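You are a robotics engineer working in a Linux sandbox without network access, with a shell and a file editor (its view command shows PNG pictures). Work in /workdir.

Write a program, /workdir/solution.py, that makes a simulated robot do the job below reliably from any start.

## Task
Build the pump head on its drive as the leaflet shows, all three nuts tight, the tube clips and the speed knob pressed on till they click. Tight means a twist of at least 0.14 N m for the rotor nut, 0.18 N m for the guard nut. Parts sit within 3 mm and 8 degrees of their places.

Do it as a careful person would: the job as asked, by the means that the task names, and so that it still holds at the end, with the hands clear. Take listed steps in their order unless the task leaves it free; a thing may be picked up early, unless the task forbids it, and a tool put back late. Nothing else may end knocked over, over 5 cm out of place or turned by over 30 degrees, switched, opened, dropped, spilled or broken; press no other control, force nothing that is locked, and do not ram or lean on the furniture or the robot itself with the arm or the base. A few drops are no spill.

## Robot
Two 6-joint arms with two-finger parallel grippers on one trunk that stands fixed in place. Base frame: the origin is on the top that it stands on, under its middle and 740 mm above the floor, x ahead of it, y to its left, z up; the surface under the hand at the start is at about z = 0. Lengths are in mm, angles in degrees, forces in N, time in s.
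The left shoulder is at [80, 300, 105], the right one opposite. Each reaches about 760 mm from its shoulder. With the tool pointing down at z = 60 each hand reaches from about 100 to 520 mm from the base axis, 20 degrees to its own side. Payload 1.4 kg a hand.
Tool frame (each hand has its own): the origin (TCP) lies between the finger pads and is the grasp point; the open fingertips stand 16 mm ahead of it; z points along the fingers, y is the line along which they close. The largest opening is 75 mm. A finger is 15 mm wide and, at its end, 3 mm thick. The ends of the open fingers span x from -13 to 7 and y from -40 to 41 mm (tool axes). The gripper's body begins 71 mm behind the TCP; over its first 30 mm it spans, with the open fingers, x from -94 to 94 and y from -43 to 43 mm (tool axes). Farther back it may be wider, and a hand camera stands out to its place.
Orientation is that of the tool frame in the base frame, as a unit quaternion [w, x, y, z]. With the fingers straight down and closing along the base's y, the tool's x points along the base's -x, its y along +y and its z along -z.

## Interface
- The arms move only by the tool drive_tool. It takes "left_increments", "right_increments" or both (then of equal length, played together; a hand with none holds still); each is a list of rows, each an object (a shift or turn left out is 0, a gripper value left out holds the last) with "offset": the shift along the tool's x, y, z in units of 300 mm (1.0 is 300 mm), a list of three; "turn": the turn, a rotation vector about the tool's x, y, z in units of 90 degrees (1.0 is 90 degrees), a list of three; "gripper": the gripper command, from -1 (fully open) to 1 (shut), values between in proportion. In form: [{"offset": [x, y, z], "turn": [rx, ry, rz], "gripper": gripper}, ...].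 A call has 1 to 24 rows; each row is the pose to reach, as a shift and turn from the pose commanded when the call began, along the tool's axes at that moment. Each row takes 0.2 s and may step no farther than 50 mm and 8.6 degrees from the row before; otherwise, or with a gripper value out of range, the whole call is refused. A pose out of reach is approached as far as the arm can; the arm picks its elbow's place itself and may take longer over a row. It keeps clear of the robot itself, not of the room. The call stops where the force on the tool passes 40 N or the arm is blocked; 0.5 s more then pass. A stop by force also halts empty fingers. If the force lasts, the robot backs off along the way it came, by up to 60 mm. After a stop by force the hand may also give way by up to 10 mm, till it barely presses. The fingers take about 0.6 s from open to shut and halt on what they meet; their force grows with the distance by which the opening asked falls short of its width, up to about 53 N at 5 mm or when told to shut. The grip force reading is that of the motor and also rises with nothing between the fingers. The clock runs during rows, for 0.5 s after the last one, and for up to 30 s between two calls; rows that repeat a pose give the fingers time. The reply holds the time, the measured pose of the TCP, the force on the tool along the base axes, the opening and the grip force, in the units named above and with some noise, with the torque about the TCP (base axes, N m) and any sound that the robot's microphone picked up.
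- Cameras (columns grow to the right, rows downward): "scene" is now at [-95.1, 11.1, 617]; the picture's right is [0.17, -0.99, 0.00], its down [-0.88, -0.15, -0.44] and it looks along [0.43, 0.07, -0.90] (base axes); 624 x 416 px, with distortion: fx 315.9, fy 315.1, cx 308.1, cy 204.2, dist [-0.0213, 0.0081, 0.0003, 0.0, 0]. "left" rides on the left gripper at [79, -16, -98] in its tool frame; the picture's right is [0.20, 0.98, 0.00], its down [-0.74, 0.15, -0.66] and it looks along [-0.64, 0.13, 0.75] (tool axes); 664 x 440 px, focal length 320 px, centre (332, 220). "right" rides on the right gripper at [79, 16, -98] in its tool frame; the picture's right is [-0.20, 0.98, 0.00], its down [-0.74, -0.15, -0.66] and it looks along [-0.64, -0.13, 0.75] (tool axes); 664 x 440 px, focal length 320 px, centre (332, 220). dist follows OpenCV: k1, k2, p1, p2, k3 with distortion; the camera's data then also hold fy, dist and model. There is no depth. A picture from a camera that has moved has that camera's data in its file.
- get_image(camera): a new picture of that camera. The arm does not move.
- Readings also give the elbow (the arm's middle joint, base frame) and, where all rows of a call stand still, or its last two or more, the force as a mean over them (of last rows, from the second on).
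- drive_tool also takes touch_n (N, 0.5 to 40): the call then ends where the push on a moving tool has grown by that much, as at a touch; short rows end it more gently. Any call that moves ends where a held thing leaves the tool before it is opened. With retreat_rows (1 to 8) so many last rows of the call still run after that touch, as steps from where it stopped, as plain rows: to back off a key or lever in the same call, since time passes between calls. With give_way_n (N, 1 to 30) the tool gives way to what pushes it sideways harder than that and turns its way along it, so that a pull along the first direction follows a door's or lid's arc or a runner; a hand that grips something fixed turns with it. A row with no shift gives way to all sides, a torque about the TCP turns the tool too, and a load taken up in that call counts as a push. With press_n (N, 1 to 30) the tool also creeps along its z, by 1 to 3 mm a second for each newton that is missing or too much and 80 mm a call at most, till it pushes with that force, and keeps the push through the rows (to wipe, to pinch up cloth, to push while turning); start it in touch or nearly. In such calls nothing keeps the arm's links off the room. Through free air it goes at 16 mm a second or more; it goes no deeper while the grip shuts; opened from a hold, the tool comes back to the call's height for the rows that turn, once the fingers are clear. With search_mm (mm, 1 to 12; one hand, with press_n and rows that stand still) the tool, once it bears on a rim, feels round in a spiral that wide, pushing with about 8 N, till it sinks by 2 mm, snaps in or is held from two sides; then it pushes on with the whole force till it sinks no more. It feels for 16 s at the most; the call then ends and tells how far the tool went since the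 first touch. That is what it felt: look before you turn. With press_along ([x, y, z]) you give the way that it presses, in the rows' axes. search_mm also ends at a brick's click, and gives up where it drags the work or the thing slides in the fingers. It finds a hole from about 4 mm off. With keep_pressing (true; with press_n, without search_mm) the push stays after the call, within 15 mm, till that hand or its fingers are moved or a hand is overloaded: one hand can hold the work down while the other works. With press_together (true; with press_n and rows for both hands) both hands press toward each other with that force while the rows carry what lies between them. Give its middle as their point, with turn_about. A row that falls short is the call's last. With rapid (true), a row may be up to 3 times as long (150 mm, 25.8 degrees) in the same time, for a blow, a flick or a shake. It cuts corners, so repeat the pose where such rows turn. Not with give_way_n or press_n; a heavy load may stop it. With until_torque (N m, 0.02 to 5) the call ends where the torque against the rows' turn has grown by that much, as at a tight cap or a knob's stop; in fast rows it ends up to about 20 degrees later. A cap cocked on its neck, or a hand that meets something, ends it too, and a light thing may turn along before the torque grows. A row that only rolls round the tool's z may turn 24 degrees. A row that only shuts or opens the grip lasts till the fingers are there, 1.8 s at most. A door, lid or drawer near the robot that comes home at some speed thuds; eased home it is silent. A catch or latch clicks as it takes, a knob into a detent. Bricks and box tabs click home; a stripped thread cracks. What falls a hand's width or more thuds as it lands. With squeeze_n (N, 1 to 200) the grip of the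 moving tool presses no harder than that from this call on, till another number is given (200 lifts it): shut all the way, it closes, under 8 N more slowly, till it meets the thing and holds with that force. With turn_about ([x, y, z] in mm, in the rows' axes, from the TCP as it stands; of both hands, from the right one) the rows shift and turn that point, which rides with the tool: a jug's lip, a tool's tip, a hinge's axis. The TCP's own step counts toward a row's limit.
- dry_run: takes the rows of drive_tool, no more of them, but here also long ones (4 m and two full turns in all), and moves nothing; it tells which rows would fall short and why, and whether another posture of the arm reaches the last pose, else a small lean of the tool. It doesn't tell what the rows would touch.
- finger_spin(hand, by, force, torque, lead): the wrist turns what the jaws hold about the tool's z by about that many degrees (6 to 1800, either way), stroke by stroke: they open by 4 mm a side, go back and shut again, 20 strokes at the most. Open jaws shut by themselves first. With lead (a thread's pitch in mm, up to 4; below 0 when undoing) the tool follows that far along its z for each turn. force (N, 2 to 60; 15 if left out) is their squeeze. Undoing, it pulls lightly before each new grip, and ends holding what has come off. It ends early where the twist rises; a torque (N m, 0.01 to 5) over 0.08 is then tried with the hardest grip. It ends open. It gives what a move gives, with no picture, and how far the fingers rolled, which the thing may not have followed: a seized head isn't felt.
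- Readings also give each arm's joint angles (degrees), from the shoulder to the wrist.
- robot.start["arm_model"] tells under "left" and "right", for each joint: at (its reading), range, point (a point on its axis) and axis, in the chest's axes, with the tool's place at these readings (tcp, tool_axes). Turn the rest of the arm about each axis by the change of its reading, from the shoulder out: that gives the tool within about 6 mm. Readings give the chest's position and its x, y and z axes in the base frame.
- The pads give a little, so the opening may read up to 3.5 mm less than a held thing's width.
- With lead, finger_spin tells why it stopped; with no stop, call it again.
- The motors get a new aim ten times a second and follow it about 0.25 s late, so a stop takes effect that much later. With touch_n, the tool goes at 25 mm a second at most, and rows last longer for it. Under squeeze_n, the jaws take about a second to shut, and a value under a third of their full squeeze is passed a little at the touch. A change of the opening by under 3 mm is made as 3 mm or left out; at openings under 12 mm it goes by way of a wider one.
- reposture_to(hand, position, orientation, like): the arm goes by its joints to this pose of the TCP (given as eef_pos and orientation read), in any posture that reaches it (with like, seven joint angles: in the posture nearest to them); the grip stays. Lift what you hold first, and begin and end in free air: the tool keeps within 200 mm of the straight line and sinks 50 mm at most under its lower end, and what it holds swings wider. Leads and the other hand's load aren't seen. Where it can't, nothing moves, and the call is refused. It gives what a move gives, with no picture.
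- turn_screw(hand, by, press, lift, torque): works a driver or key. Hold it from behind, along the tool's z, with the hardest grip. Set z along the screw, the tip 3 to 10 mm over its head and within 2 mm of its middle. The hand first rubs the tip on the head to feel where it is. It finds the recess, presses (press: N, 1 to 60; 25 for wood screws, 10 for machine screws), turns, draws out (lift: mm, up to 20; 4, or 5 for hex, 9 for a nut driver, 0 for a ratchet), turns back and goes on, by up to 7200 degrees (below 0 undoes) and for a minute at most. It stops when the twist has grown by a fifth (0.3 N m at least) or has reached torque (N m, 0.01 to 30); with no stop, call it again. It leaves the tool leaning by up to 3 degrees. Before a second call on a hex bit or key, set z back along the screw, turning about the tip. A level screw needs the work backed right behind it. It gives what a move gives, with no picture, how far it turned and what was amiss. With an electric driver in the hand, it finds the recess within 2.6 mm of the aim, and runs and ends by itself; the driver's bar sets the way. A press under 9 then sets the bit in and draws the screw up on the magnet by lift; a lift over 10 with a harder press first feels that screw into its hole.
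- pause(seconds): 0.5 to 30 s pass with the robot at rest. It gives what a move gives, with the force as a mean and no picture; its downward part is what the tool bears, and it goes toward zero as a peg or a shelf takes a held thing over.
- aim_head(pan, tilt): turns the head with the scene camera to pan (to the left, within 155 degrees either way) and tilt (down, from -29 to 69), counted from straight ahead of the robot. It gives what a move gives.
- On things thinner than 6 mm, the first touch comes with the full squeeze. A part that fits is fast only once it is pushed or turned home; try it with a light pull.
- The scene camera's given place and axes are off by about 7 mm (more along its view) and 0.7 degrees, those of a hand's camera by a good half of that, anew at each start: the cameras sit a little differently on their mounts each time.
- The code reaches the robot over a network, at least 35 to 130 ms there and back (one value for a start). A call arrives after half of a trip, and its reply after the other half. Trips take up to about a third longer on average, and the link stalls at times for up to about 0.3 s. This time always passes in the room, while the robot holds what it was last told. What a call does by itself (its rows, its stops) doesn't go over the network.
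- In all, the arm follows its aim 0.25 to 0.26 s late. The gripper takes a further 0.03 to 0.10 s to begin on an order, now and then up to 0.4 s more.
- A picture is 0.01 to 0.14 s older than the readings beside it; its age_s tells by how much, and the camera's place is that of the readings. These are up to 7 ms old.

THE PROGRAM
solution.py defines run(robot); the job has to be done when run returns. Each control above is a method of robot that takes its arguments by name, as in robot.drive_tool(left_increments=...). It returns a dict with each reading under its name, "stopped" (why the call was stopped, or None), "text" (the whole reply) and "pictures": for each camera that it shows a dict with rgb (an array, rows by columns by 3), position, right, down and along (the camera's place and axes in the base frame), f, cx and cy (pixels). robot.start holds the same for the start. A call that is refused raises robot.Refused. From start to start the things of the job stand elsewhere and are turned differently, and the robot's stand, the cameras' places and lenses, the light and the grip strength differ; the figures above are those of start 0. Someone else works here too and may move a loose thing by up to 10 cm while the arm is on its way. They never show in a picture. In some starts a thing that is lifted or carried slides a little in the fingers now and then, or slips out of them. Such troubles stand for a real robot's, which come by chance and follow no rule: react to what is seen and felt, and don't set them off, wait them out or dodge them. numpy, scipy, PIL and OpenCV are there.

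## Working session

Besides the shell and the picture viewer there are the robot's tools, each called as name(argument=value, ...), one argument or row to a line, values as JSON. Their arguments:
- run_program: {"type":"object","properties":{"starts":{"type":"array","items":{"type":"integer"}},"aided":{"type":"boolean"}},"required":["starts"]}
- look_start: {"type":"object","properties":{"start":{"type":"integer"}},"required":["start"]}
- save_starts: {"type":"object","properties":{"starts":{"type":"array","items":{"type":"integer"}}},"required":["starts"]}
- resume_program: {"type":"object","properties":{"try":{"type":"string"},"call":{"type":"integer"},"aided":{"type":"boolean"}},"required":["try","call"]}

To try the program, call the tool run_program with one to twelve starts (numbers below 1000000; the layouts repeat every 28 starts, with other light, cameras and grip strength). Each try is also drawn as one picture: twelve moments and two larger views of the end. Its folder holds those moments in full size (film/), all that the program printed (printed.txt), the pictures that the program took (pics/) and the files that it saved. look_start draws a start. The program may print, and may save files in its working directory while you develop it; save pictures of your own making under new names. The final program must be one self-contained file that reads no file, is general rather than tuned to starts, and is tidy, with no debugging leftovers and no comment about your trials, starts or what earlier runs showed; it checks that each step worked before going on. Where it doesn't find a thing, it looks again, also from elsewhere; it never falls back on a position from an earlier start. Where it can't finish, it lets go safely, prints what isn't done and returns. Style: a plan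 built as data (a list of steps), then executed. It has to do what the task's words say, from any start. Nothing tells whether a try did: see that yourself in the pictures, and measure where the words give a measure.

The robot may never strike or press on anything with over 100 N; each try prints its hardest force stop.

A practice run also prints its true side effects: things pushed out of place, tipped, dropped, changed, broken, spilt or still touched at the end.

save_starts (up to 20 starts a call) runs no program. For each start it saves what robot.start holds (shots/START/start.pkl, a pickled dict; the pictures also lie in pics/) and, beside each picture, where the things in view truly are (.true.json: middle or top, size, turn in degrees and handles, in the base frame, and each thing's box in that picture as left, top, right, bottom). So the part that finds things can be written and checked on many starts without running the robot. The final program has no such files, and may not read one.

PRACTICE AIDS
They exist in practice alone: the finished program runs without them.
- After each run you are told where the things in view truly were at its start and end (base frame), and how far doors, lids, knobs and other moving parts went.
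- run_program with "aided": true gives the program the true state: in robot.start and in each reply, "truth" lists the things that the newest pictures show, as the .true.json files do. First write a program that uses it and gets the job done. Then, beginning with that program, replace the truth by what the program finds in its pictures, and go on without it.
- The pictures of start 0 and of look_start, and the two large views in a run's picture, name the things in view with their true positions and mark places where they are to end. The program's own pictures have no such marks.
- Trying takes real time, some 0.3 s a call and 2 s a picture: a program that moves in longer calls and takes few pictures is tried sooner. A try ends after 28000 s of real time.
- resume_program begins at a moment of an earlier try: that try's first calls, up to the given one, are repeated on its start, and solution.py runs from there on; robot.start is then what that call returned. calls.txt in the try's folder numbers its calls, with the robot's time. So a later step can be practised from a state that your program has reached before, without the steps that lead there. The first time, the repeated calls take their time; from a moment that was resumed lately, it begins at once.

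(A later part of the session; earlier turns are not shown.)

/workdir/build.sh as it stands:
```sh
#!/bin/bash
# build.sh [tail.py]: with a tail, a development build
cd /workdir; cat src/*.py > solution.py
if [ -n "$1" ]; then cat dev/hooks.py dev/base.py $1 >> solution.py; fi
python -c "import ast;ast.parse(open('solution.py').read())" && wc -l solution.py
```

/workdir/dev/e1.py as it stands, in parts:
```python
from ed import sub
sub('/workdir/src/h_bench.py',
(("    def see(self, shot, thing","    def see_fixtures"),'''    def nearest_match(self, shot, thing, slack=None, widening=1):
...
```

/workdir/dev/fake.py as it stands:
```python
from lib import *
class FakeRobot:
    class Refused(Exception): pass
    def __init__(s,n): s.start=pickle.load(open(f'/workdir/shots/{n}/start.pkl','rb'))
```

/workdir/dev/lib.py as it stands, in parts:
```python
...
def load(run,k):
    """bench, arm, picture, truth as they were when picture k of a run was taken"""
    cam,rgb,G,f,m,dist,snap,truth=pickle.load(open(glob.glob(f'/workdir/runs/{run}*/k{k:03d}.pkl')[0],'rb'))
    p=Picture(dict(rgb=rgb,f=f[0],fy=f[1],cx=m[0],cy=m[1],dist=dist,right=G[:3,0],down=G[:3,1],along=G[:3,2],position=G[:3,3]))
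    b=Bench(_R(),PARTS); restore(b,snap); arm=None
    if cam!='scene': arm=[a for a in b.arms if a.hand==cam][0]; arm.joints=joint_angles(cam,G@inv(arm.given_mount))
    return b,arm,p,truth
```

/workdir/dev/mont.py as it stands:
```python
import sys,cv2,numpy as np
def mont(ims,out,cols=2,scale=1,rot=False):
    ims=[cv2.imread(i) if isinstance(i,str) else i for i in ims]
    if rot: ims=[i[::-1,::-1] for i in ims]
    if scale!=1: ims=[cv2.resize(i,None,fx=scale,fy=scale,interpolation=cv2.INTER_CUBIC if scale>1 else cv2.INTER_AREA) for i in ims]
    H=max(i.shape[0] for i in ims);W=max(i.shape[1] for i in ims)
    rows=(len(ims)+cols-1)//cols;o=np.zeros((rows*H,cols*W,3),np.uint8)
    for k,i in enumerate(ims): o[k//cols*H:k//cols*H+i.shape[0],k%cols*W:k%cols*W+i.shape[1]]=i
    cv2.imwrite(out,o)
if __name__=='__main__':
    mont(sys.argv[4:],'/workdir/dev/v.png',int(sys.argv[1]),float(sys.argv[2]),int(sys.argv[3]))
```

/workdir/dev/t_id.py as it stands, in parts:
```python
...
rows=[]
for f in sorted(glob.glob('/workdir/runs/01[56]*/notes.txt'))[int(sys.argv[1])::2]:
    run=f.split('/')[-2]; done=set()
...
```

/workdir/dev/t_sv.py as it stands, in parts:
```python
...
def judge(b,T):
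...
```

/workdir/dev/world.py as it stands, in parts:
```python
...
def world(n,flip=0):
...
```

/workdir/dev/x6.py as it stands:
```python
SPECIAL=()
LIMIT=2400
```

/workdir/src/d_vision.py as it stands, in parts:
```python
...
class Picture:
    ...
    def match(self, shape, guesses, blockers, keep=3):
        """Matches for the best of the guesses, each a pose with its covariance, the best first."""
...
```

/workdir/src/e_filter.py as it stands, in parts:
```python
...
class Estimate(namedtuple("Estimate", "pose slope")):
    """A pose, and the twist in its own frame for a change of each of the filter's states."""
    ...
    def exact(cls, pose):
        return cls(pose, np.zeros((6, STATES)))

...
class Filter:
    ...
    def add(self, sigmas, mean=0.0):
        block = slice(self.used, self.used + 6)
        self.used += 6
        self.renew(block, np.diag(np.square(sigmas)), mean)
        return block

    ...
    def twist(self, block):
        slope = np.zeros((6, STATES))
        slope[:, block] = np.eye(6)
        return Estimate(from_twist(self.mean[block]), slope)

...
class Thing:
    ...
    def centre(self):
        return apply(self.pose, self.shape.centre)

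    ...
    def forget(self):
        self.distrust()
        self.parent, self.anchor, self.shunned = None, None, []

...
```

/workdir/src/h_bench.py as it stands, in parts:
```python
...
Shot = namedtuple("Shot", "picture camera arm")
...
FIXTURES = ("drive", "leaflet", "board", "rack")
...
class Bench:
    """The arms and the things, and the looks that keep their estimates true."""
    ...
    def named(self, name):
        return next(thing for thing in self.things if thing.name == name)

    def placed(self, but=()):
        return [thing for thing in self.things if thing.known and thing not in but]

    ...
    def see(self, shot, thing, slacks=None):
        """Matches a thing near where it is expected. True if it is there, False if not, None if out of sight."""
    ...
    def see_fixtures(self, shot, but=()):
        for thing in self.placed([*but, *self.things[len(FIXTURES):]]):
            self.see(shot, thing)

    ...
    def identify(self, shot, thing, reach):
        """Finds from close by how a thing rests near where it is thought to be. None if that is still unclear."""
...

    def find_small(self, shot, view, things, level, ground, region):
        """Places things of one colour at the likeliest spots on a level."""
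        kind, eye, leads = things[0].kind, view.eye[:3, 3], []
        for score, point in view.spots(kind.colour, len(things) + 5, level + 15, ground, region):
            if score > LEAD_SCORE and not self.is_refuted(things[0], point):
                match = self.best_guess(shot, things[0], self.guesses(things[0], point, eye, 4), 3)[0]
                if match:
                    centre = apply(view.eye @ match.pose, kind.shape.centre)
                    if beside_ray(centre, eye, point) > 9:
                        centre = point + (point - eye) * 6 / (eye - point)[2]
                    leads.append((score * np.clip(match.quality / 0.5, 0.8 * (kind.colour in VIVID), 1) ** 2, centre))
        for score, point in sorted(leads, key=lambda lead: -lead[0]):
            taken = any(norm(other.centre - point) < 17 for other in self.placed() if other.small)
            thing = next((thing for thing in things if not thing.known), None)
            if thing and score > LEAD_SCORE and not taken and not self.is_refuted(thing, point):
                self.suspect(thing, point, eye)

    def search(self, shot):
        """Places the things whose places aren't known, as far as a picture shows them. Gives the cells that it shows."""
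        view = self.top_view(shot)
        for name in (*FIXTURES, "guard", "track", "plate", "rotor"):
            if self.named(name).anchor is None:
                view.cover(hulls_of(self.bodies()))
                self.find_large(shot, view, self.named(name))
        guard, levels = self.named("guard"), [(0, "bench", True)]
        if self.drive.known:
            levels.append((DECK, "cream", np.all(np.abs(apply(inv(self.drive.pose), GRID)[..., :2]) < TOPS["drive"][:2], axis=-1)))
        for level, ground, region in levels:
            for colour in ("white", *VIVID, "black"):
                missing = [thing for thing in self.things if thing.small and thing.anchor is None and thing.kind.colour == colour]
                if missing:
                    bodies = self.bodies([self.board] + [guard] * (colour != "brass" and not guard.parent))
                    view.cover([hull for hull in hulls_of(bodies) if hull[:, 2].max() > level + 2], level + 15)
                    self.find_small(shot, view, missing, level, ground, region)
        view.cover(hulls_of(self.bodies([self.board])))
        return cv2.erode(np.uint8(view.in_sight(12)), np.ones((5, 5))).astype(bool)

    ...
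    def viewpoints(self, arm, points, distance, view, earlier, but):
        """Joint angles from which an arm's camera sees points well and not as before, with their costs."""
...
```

```bash
cd /workdir/dev && cat > t_sv2.py <<'EOF'
from lib import *
from t_sv import judge
import re,lib
lib.note=lambda *a:None
if len(sys.argv)>2: exec(open(sys.argv[2]).read(),vars(lib))
bad=miss=0
for f in sorted(glob.glob('/workdir/runs/01[56]*/notes.txt'))[int(sys.argv[1])::2]:
    run=f.split('/')[-2]
    ks=[int(m.group(1)) for l in open(f) if (m:=re.match(r"\[\d+ t\d+ p(\d+)\]\s+search",l))]
    k=[k for k in ks if k>8][0]
    b,arm,p,T=load(run,k)
    if arm: continue
    shot=Shot(p,lambda: Estimate.exact(p.given_pose)@b.filter.twist(b.head_mount),None)
    for t in b.placed():
        if t.name in FIXTURES: b.see(shot,t)
        else: t.forget()
    b.search(shot); s=re.sub(r'(leaflet|rack|board)(\([^)]*\)|:-) ?','',judge(b,T)); print(run[-3:],int(run[-3:])%28,s)
    miss+=s.count(':-'); bad+=len(re.findall(r'[A-Z0-9]:\d',s))
print('bad',bad,'miss',miss)
EOF
cat > /tmp/p1.py <<'EOF'
import inspect as _i,textwrap
_s=open('/workdir/src/h_bench.py').read()
_s=_s[_s.index('    def find_small'):_s.index('    def search')].replace('match.quality / 0.5','(match.quality+match.weakest) / 0.95')
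exec(textwrap.dedent(_s)); Bench.find_small=find_small
EOF
(python t_sv2.py 0 > /tmp/a0.txt 2>&1 & python t_sv2.py 1 > /tmp/a1.txt 2>&1; wait; python t_sv2.py 0 /tmp/p1.py > /tmp/b0.txt 2>&1 & python t_sv2.py 1 /tmp/p1.py > /tmp/b1.txt 2>&1; wait); cat /tmp/a0.txt /tmp/a1.txt > /tmp/a.txt;  cat /tmp/b0.txt /tmp/b1.txt > /tmp/b.txt; cat /tmp/a.txt; diff /tmp/a.txt /tmp/b.txt
```

```text
140 0 
142 2 
145 5 roller4:-
148 8 ROLLER3:513,-241y0 PLATE:269,364y-2 KNOB:301,-233y0
150 10 REDCLIP:179,-187y0
157 17 
168 0 roller4:-
173 5 
176 8 KNOB:295,-143y0
180 12 ROLLER1:439,-386y0 ROLLER2:260,-410y0 ROTORNUT:369,-380y0
185 17 REDCLIP:133,-154y0 KNOB:375,-256y0
187 19 ROLLER4:494,23y0
bad 11 miss 2
141 1 
143 3 REDCLIP:458,-252y0
147 7 
149 9 KNOB:476,-154y0
153 13 DRIVE:333,-50y-0 ROLLER1:175,-257y0 ROLLER3:380,-196y0 ROLLER4:170,-74y0 ROTORNUT:163,-18y0 BLUECLIP:269,-395y0 REDCLIP:521,-324y0 GUARD:212,-20y-1 GUARDNUT1:231,-227y0 GUARDNUT2:390,-347y0 KNOB:252,-309y0
161 21 
171 3 
175 7 blueclip:-
179 11 
181 13 REDCLIP:569,-317y0
186 18 
189 21 blueclip:-
bad 14 miss 2
4c4
< 148 8 ROLLER3:513,-241y0 PLATE:269,364y-2 KNOB:301,-233y0
---
> 148 8 ROLLER4:513,-241y0 PLATE:269,364y-2 KNOB:304,-118y0
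9c9
< 176 8 KNOB:295,-143y0
---
> 176 8 knob:-
13c13
< bad 11 miss 2
---
> bad 10 miss 3
15c15
< 143 3 REDCLIP:458,-252y0
---
> 143 3 REDCLIP:458,-252y0 knob:-
18c18
< 153 13 DRIVE:333,-50y-0 ROLLER1:175,-257y0 ROLLER3:380,-196y0 ROLLER4:170,-74y0 ROTORNUT:163,-18y0 BLUECLIP:269,-395y0 REDCLIP:521,-324y0 GUARD:212,-20y-1 GUARDNUT1:231,-227y0 GUARDNUT2:390,-347y0 KNOB:252,-309y0
---
> 153 13 DRIVE:333,-50y-0 ROLLER1:175,-257y0 ROLLER3:380,-196y0 ROLLER4:170,-74y0 ROTORNUT:163,-18y0 BLUECLIP:269,-395y0 REDCLIP:521,-324y0 GUARD:212,-20y-1 GUARDNUT1:231,-227y0 guardnut2:- knob:-
23c23
< 181 13 REDCLIP:569,-317y0
---
> 181 13 REDCLIP:569,-317y0 KNOB:382,-187y0
26c26
< bad 14 miss 2
---
> bad 13 miss 5
```

```bash
cd /workdir/dev && cat > t_id3.py <<'EOF'
from lib import *
import re,lib,collections
lib.note=lambda *a:None
C=collections.Counter()
for f in sorted(glob.glob('/workdir/runs/016*/notes.txt'))[int(sys.argv[1])::2]:
    run=f.split('/')[-2]; done=set()
    for l in open(f):
        m=re.match(r"\[\d+ t\d+ p(\d+)\]\s+identify (.*?) (True|False|None) ",l)
        if not m or m.group(1) in done: continue
        k,name=int(m.group(1)),m.group(2); done.add(m.group(1))
        b,arm,p,T=load(run,k)
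        for x in b.things: x.sighting=None
        t=b.named(name)
        if not t.known: continue
        shot=Shot(p,arm.camera,arm); b.see_fixtures(shot)
        r=b.identify(shot,t,7); C[m.group(3),str(r)]+=1
        if str(r)!=m.group(3): print(run[-3:],k,name,m.group(3),'->',r,end='; ')
print(); print(C)
EOF
(python t_id3.py 0 > /tmp/a0.txt 2>&1 & python t_id3.py 1 > /tmp/a1.txt 2>&1; wait); cat /tmp/a0.txt /tmp/a1.txt
cat > t_vp.py <<'EOF'
from world import *
b=world(8)
for n in ('knob','roller 1','guard','rotor'):
    t=b.named(n); t0=time.time()
    print(n,t.centre.round(),[round(min([o[0] for a in b.arms for o in b.viewpoints(a,t.outposts,150+1.2*t.shape.radius,v,[],[t])],default=99),1) for v in VIEWS],round(time.time()-t0,1))
EOF
python t_vp.py
```

```text
168 69 roller 4 True -> None; 168 75 roller 4 False -> None; 168 79 roller 4 False -> None; 168 82 roller 4 None -> False; 168 83 roller 4 True -> None; 168 87 roller 4 True -> None; 168 151 blue clip True -> None; 168 170 red clip False -> None; 173 37 roller 3 True -> None; 173 59 rotor nut True -> None; 173 104 red clip True -> None; 173 175 guard nut 2 True -> None; 173 181 guard nut 2 True -> None; 173 220 knob True -> None; 176 19 roller 1 True -> None; 176 232 knob False -> None; 176 257 knob None -> False; 176 279 knob False -> None; 176 280 knob False -> None; 187 20 roller 1 True -> None; 187 72 roller 4 False -> True; 187 73 roller 4 True -> None; 
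Counter({('True', 'True'): 93, ('False', 'False'): 39, ('True', 'None'): 13, ('None', 'None'): 8, ('False', 'None'): 6, ('None', 'False'): 2, ('False', 'True'): 1})
171 165 guard nut 2 True -> False; 171 167 guard nut 2 True -> False; 171 172 guard nut 2 True -> False; 171 184 guard nut 2 True -> False; 171 189 guard nut 2 True -> False; 171 191 guard nut 2 True -> False; 171 193 guard nut 2 True -> False; 175 49 roller 4 True -> None; 179 21 roller 1 True -> None; 179 67 rotor nut True -> None; 179 70 rotor nut True -> None; 179 72 rotor nut True -> None; 179 75 rotor nut True -> False; 179 172 guard nut 1 True -> False; 
Counter({('True', 'True'): 86, ('False', 'False'): 14, ('True', 'False'): 9, ('True', 'None'): 5})
knob [474.  39.  10.] [np.float64(17.8), np.float64(5.9), np.float64(6.5), np.float64(7.1), np.float64(9.1), np.float64(10.0)] 0.2
roller 1 [243. -96.   9.] [np.float64(1.9), np.float64(5.2), np.float64(5.0), np.float64(7.0), np.float64(8.9), np.float64(10.6)] 0.3
guard [215. 113.  14.] [np.float64(2.3), np.float64(6.6), np.float64(5.9), np.float64(9.0), np.float64(11.2), np.float64(12.3)] 0.2
rotor [180. 243.  17.] [np.float64(3.4), np.float64(6.9), np.float64(6.9), np.float64(8.5), np.float64(9.9), np.float64(11.7)] 0.1
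```

```bash
cd /workdir && grep -h "p17[0-4]\]" runs/016_start179/notes.txt | grep -v "see " | cut -c1-200; cat dev/t_c.py | head -30; cd dev; python t_c.py 016_start179 "guard nut 1" 172
```

```text
[802 t1184 p170] closed in [0.4  1.31 0.37 0.   0.16 0.24] [0.0, 0.0, 1.1]
[807 t1190 p171] REPLY drive_tool {'stopped': 'stopped in row 10 (left hand): the held thing left the tool; the commanded pose is now the measured one', 'stopped in row 10 (left hand)': 'the held thin
[807 t1190 p171] SETBACK the guard nut 1 has slipped out of the fingers
[811 t1194 p172]    identify guard nut 1 True [('guard nut 1', 0.61, 0.52, 0), ('knob', 0.36, 0.87, 0)] True [349.7  45.4  13. ] tilt 66.0
[811 t1194 p172] cost inf
[811 t1194 p172] SETBACK no grasp brings the guard nut 1 to its seat
[817 t1234 p173]    identify guard nut 1 False [('guard nut 1', 0.63, 0.91, 0), ('knob', 0.65, 1.0, 0)] None [349.7  45.4  13. ] tilt 66.0
[820 t1236 p174]    identify guard nut 1 False [('guard nut 1', 0.59, 0.81, 0), ('knob', 0.65, 1.0, 0)] None [349.7  45.4  13. ] tilt 66.0
from lib import *
# t_c.py run thing k... : crops round a thing's estimate with the overlay
run,name=sys.argv[1],sys.argv[2].replace('_',' '); ims=[]
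for k in map(int,sys.argv[3:]):
    b,arm,p,T=load(run,k); t=b.named(name); E=arm.camera().pose if arm else p.given_pose
    im=cv2.imread(glob.glob(f'/workdir/runs/{run}*/o{k:03d}.jpg')[0]); c=apply(inv(E),t.centre); uv=p.project(c)*2
    if arm: uv=p.size*2-uv
    r=int(max(t.shape.radius*2.6,50)*640/c[2]); im=cv2.getRectSubPix(im,(2*r,2*r),tuple(map(float,uv)))
    ims.append(label(cv2.resize(im,(440,440),interpolation=cv2.INTER_CUBIC),str(k)))
ims+=[0*ims[0]]*(-len(ims)%4); cv2.imwrite('v.png',np.vstack([np.hstack(ims[i:i+4]) for i in range(0,len(ims),4)]))
```

```bash
cd /workdir && sed -n '/t1190 p171\] REPLY/,/CHECKPOINT/p' runs/016_start179/notes.txt | grep -v "see \|REPLY\|stroke\|height\|creep\|twice\|moved" | cut -c1-170 | head -40; cd dev; python t_c.py 016_start179 "guard nut 1" 172 173 174 175
```

```text
[807 t1190 p171] SETBACK the guard nut 1 has slipped out of the fingers
[811 t1194 p172]    identify guard nut 1 True [('guard nut 1', 0.61, 0.52, 0), ('knob', 0.36, 0.87, 0)] True [349.7  45.4  13. ] tilt 66.0
[811 t1194 p172] cost inf
[811 t1194 p172] SETBACK no grasp brings the guard nut 1 to its seat
[817 t1234 p173]    identify guard nut 1 False [('guard nut 1', 0.63, 0.91, 0), ('knob', 0.65, 1.0, 0)] None [349.7  45.4  13. ] tilt 66.0
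[820 t1236 p174]    identify guard nut 1 False [('guard nut 1', 0.59, 0.81, 0), ('knob', 0.65, 1.0, 0)] None [349.7  45.4  13. ] tilt 66.0
[823 t1241 p175]    search guard nut 1:245,-37
[826 t1246 p176]    identify guard nut 1 True [('guard nut 1', 0.74, 1.0, 1), ('knob', 0.58, 1.0, 1)] True [245.8 -36.5   8. ] tilt 179.0
[826 t1246 p176] cost 96.0
[826 t1246 p176] leg left (26.6, (0, 0, 10), 150, 8) 0 7 -10 [167.   -47.07  13.3 ]
[838 t1267 p177] closed in [-0.59  1.71 -0.85  0.   -0.08  0.18] [-0.4, 0.3, 0.0]
[845 t1278 p178] set down [-0.34 -0.84  0.08  0.16  0.13  0.12] [-0.1, 0.3, 0.4]
[850 t1285 p179]    identify guard nut 1 True [('guard nut 1', 0.57, 1.0, 0), ('knob', 0.42, 1.0, 0)] True [165.6 -54.4  13.3] tilt 90.0
[850 t1285 p179] cost 43.0
[850 t1285 p179] leg right (26.6, (0, 0, 10), 60, 1.5) 0 7 0 [417.03 162.59 100.01]
[860 t1299 p180] closed in [-0.33  0.98 -0.22  0.04  0.07  0.14] [-0.7, 0.0, 0.6]
[877 t1324 p185] miss [ 0.64 -0.43  1.72  0.   -0.12  0.08]
[883 t1332 p187] miss [-0.24  0.21 -0.68 -0.16  0.07  0.12]
[884 t1334 p187] down 0 [ 0.    0.42 -1.07  0.32 -0.38 -0.08] [-0.6, 1.8, 1.5]
[885 t1337 p187] down 2 [ 0.18  0.45 -1.15  0.52 -0.65 -0.22] [-0.7, 0.3, 0.9]
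[886 t1340 p187] down 4 [-1.26 -0.65 -6.94 -0.18  0.05 -0.12] [-0.1, -0.2, -0.5]
[889 t1345 p187] sink 3 [-0.98 -0.83  6.36 -0.08  0.05 -0.06] [0.2, 0.7, 0.4]
[892 t1347 p188] misfit guard nut 1 [0.1  6.32 0.16]
[892 t1347 p188] sweep left 10 80.0 -120.0 -10.0
[903 t1363 p189] closed in [ 0.05  0.15  0.24  0.02 -0.1   0.  ] [2.4, -0.4, 0.7]
[986 t1513 p201] CHECKPOINT 2 986 cpu 170Traceback (most recent call last):
  File "/workdir/dev/t_c.py", line 6, in <module>
    im=cv2.imread(glob.glob(f'/workdir/runs/{run}*/o{k:03d}.jpg')[0]); c=apply(inv(E),t.centre); uv=p.project(c)*2
                                                                                      ^^^^^^^^
  File "/workdir/src/e_filter.py", line 128, in centre
    return apply(self.pose, self.shape.centre)
                 ^^^^^^^^^
  File "/workdir/src/e_filter.py", line 124, in pose
    return self.locate().pose
           ~~~~~~~~~~~^^
  File "/workdir/src/e_filter.py", line 112, in locate
    return self.parent.locate() @ self.within_parent() if self.parent else self.within_parent()
                                                                           ~~~~~~~~~~~~~~~~~~^^
  File "/workdir/src/e_filter.py", line 109, in within_parent
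    return Estimate.exact(self.anchor) @ self.filter.twist(self.block)
           ~~~~~~~~~~~~~~~~~~~~~~~~~~~~^~~~~~~~~~~~~~~~~~~~~~~~~~~~~~~
  File "/workdir/src/e_filter.py", line 16, in __matmul__
    return Estimate(self.pose @ other.pose, adjoint(inv(other.pose)) @ self.slope + other.slope)
                    ~~~~~~~~~~^~~~~~~~~~~~
ValueError: matmul: Input operand 0 does not have enough dimensions (has 0, gufunc core with signature (n?,k),(k,m?)->(n?,m?) requires 1)
```

View /workdir/dev/v.png

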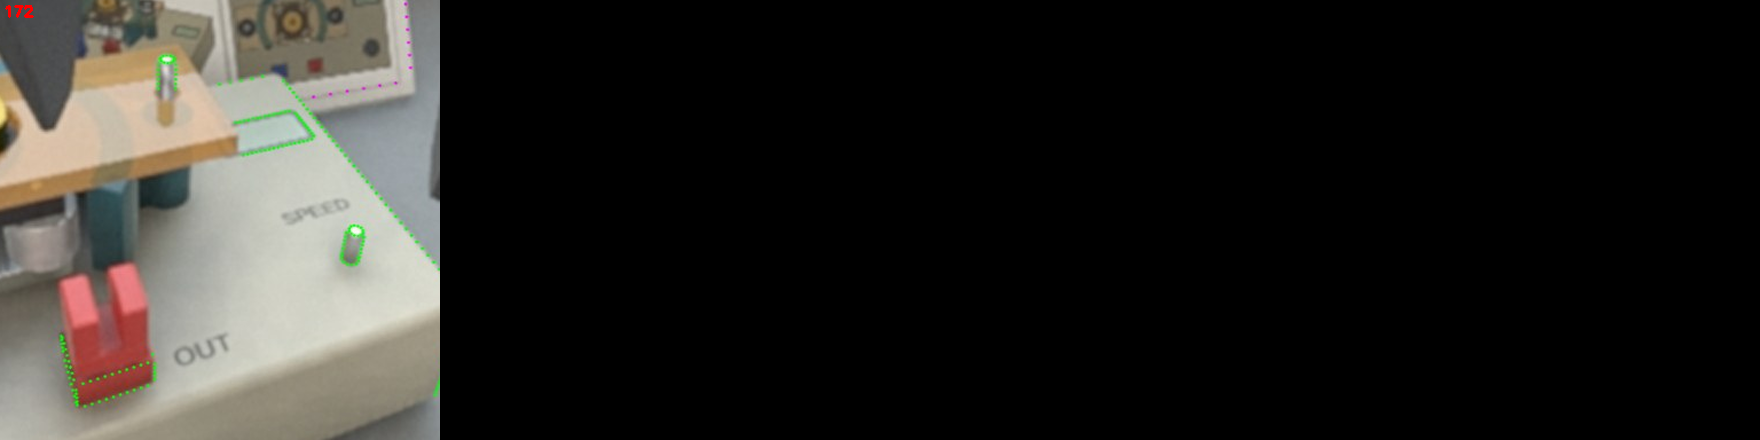

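```bash
cd /workdir && sed -i 's/LIMIT=2400/LIMIT=3500/' dev/x6.py && ./build.sh dev/x6.py && du -sh runs && df -h . | tail -1
```

```text
2768 solution.py
9.7G	runs
/dev/vda        252G   12G   70G  14% /
```

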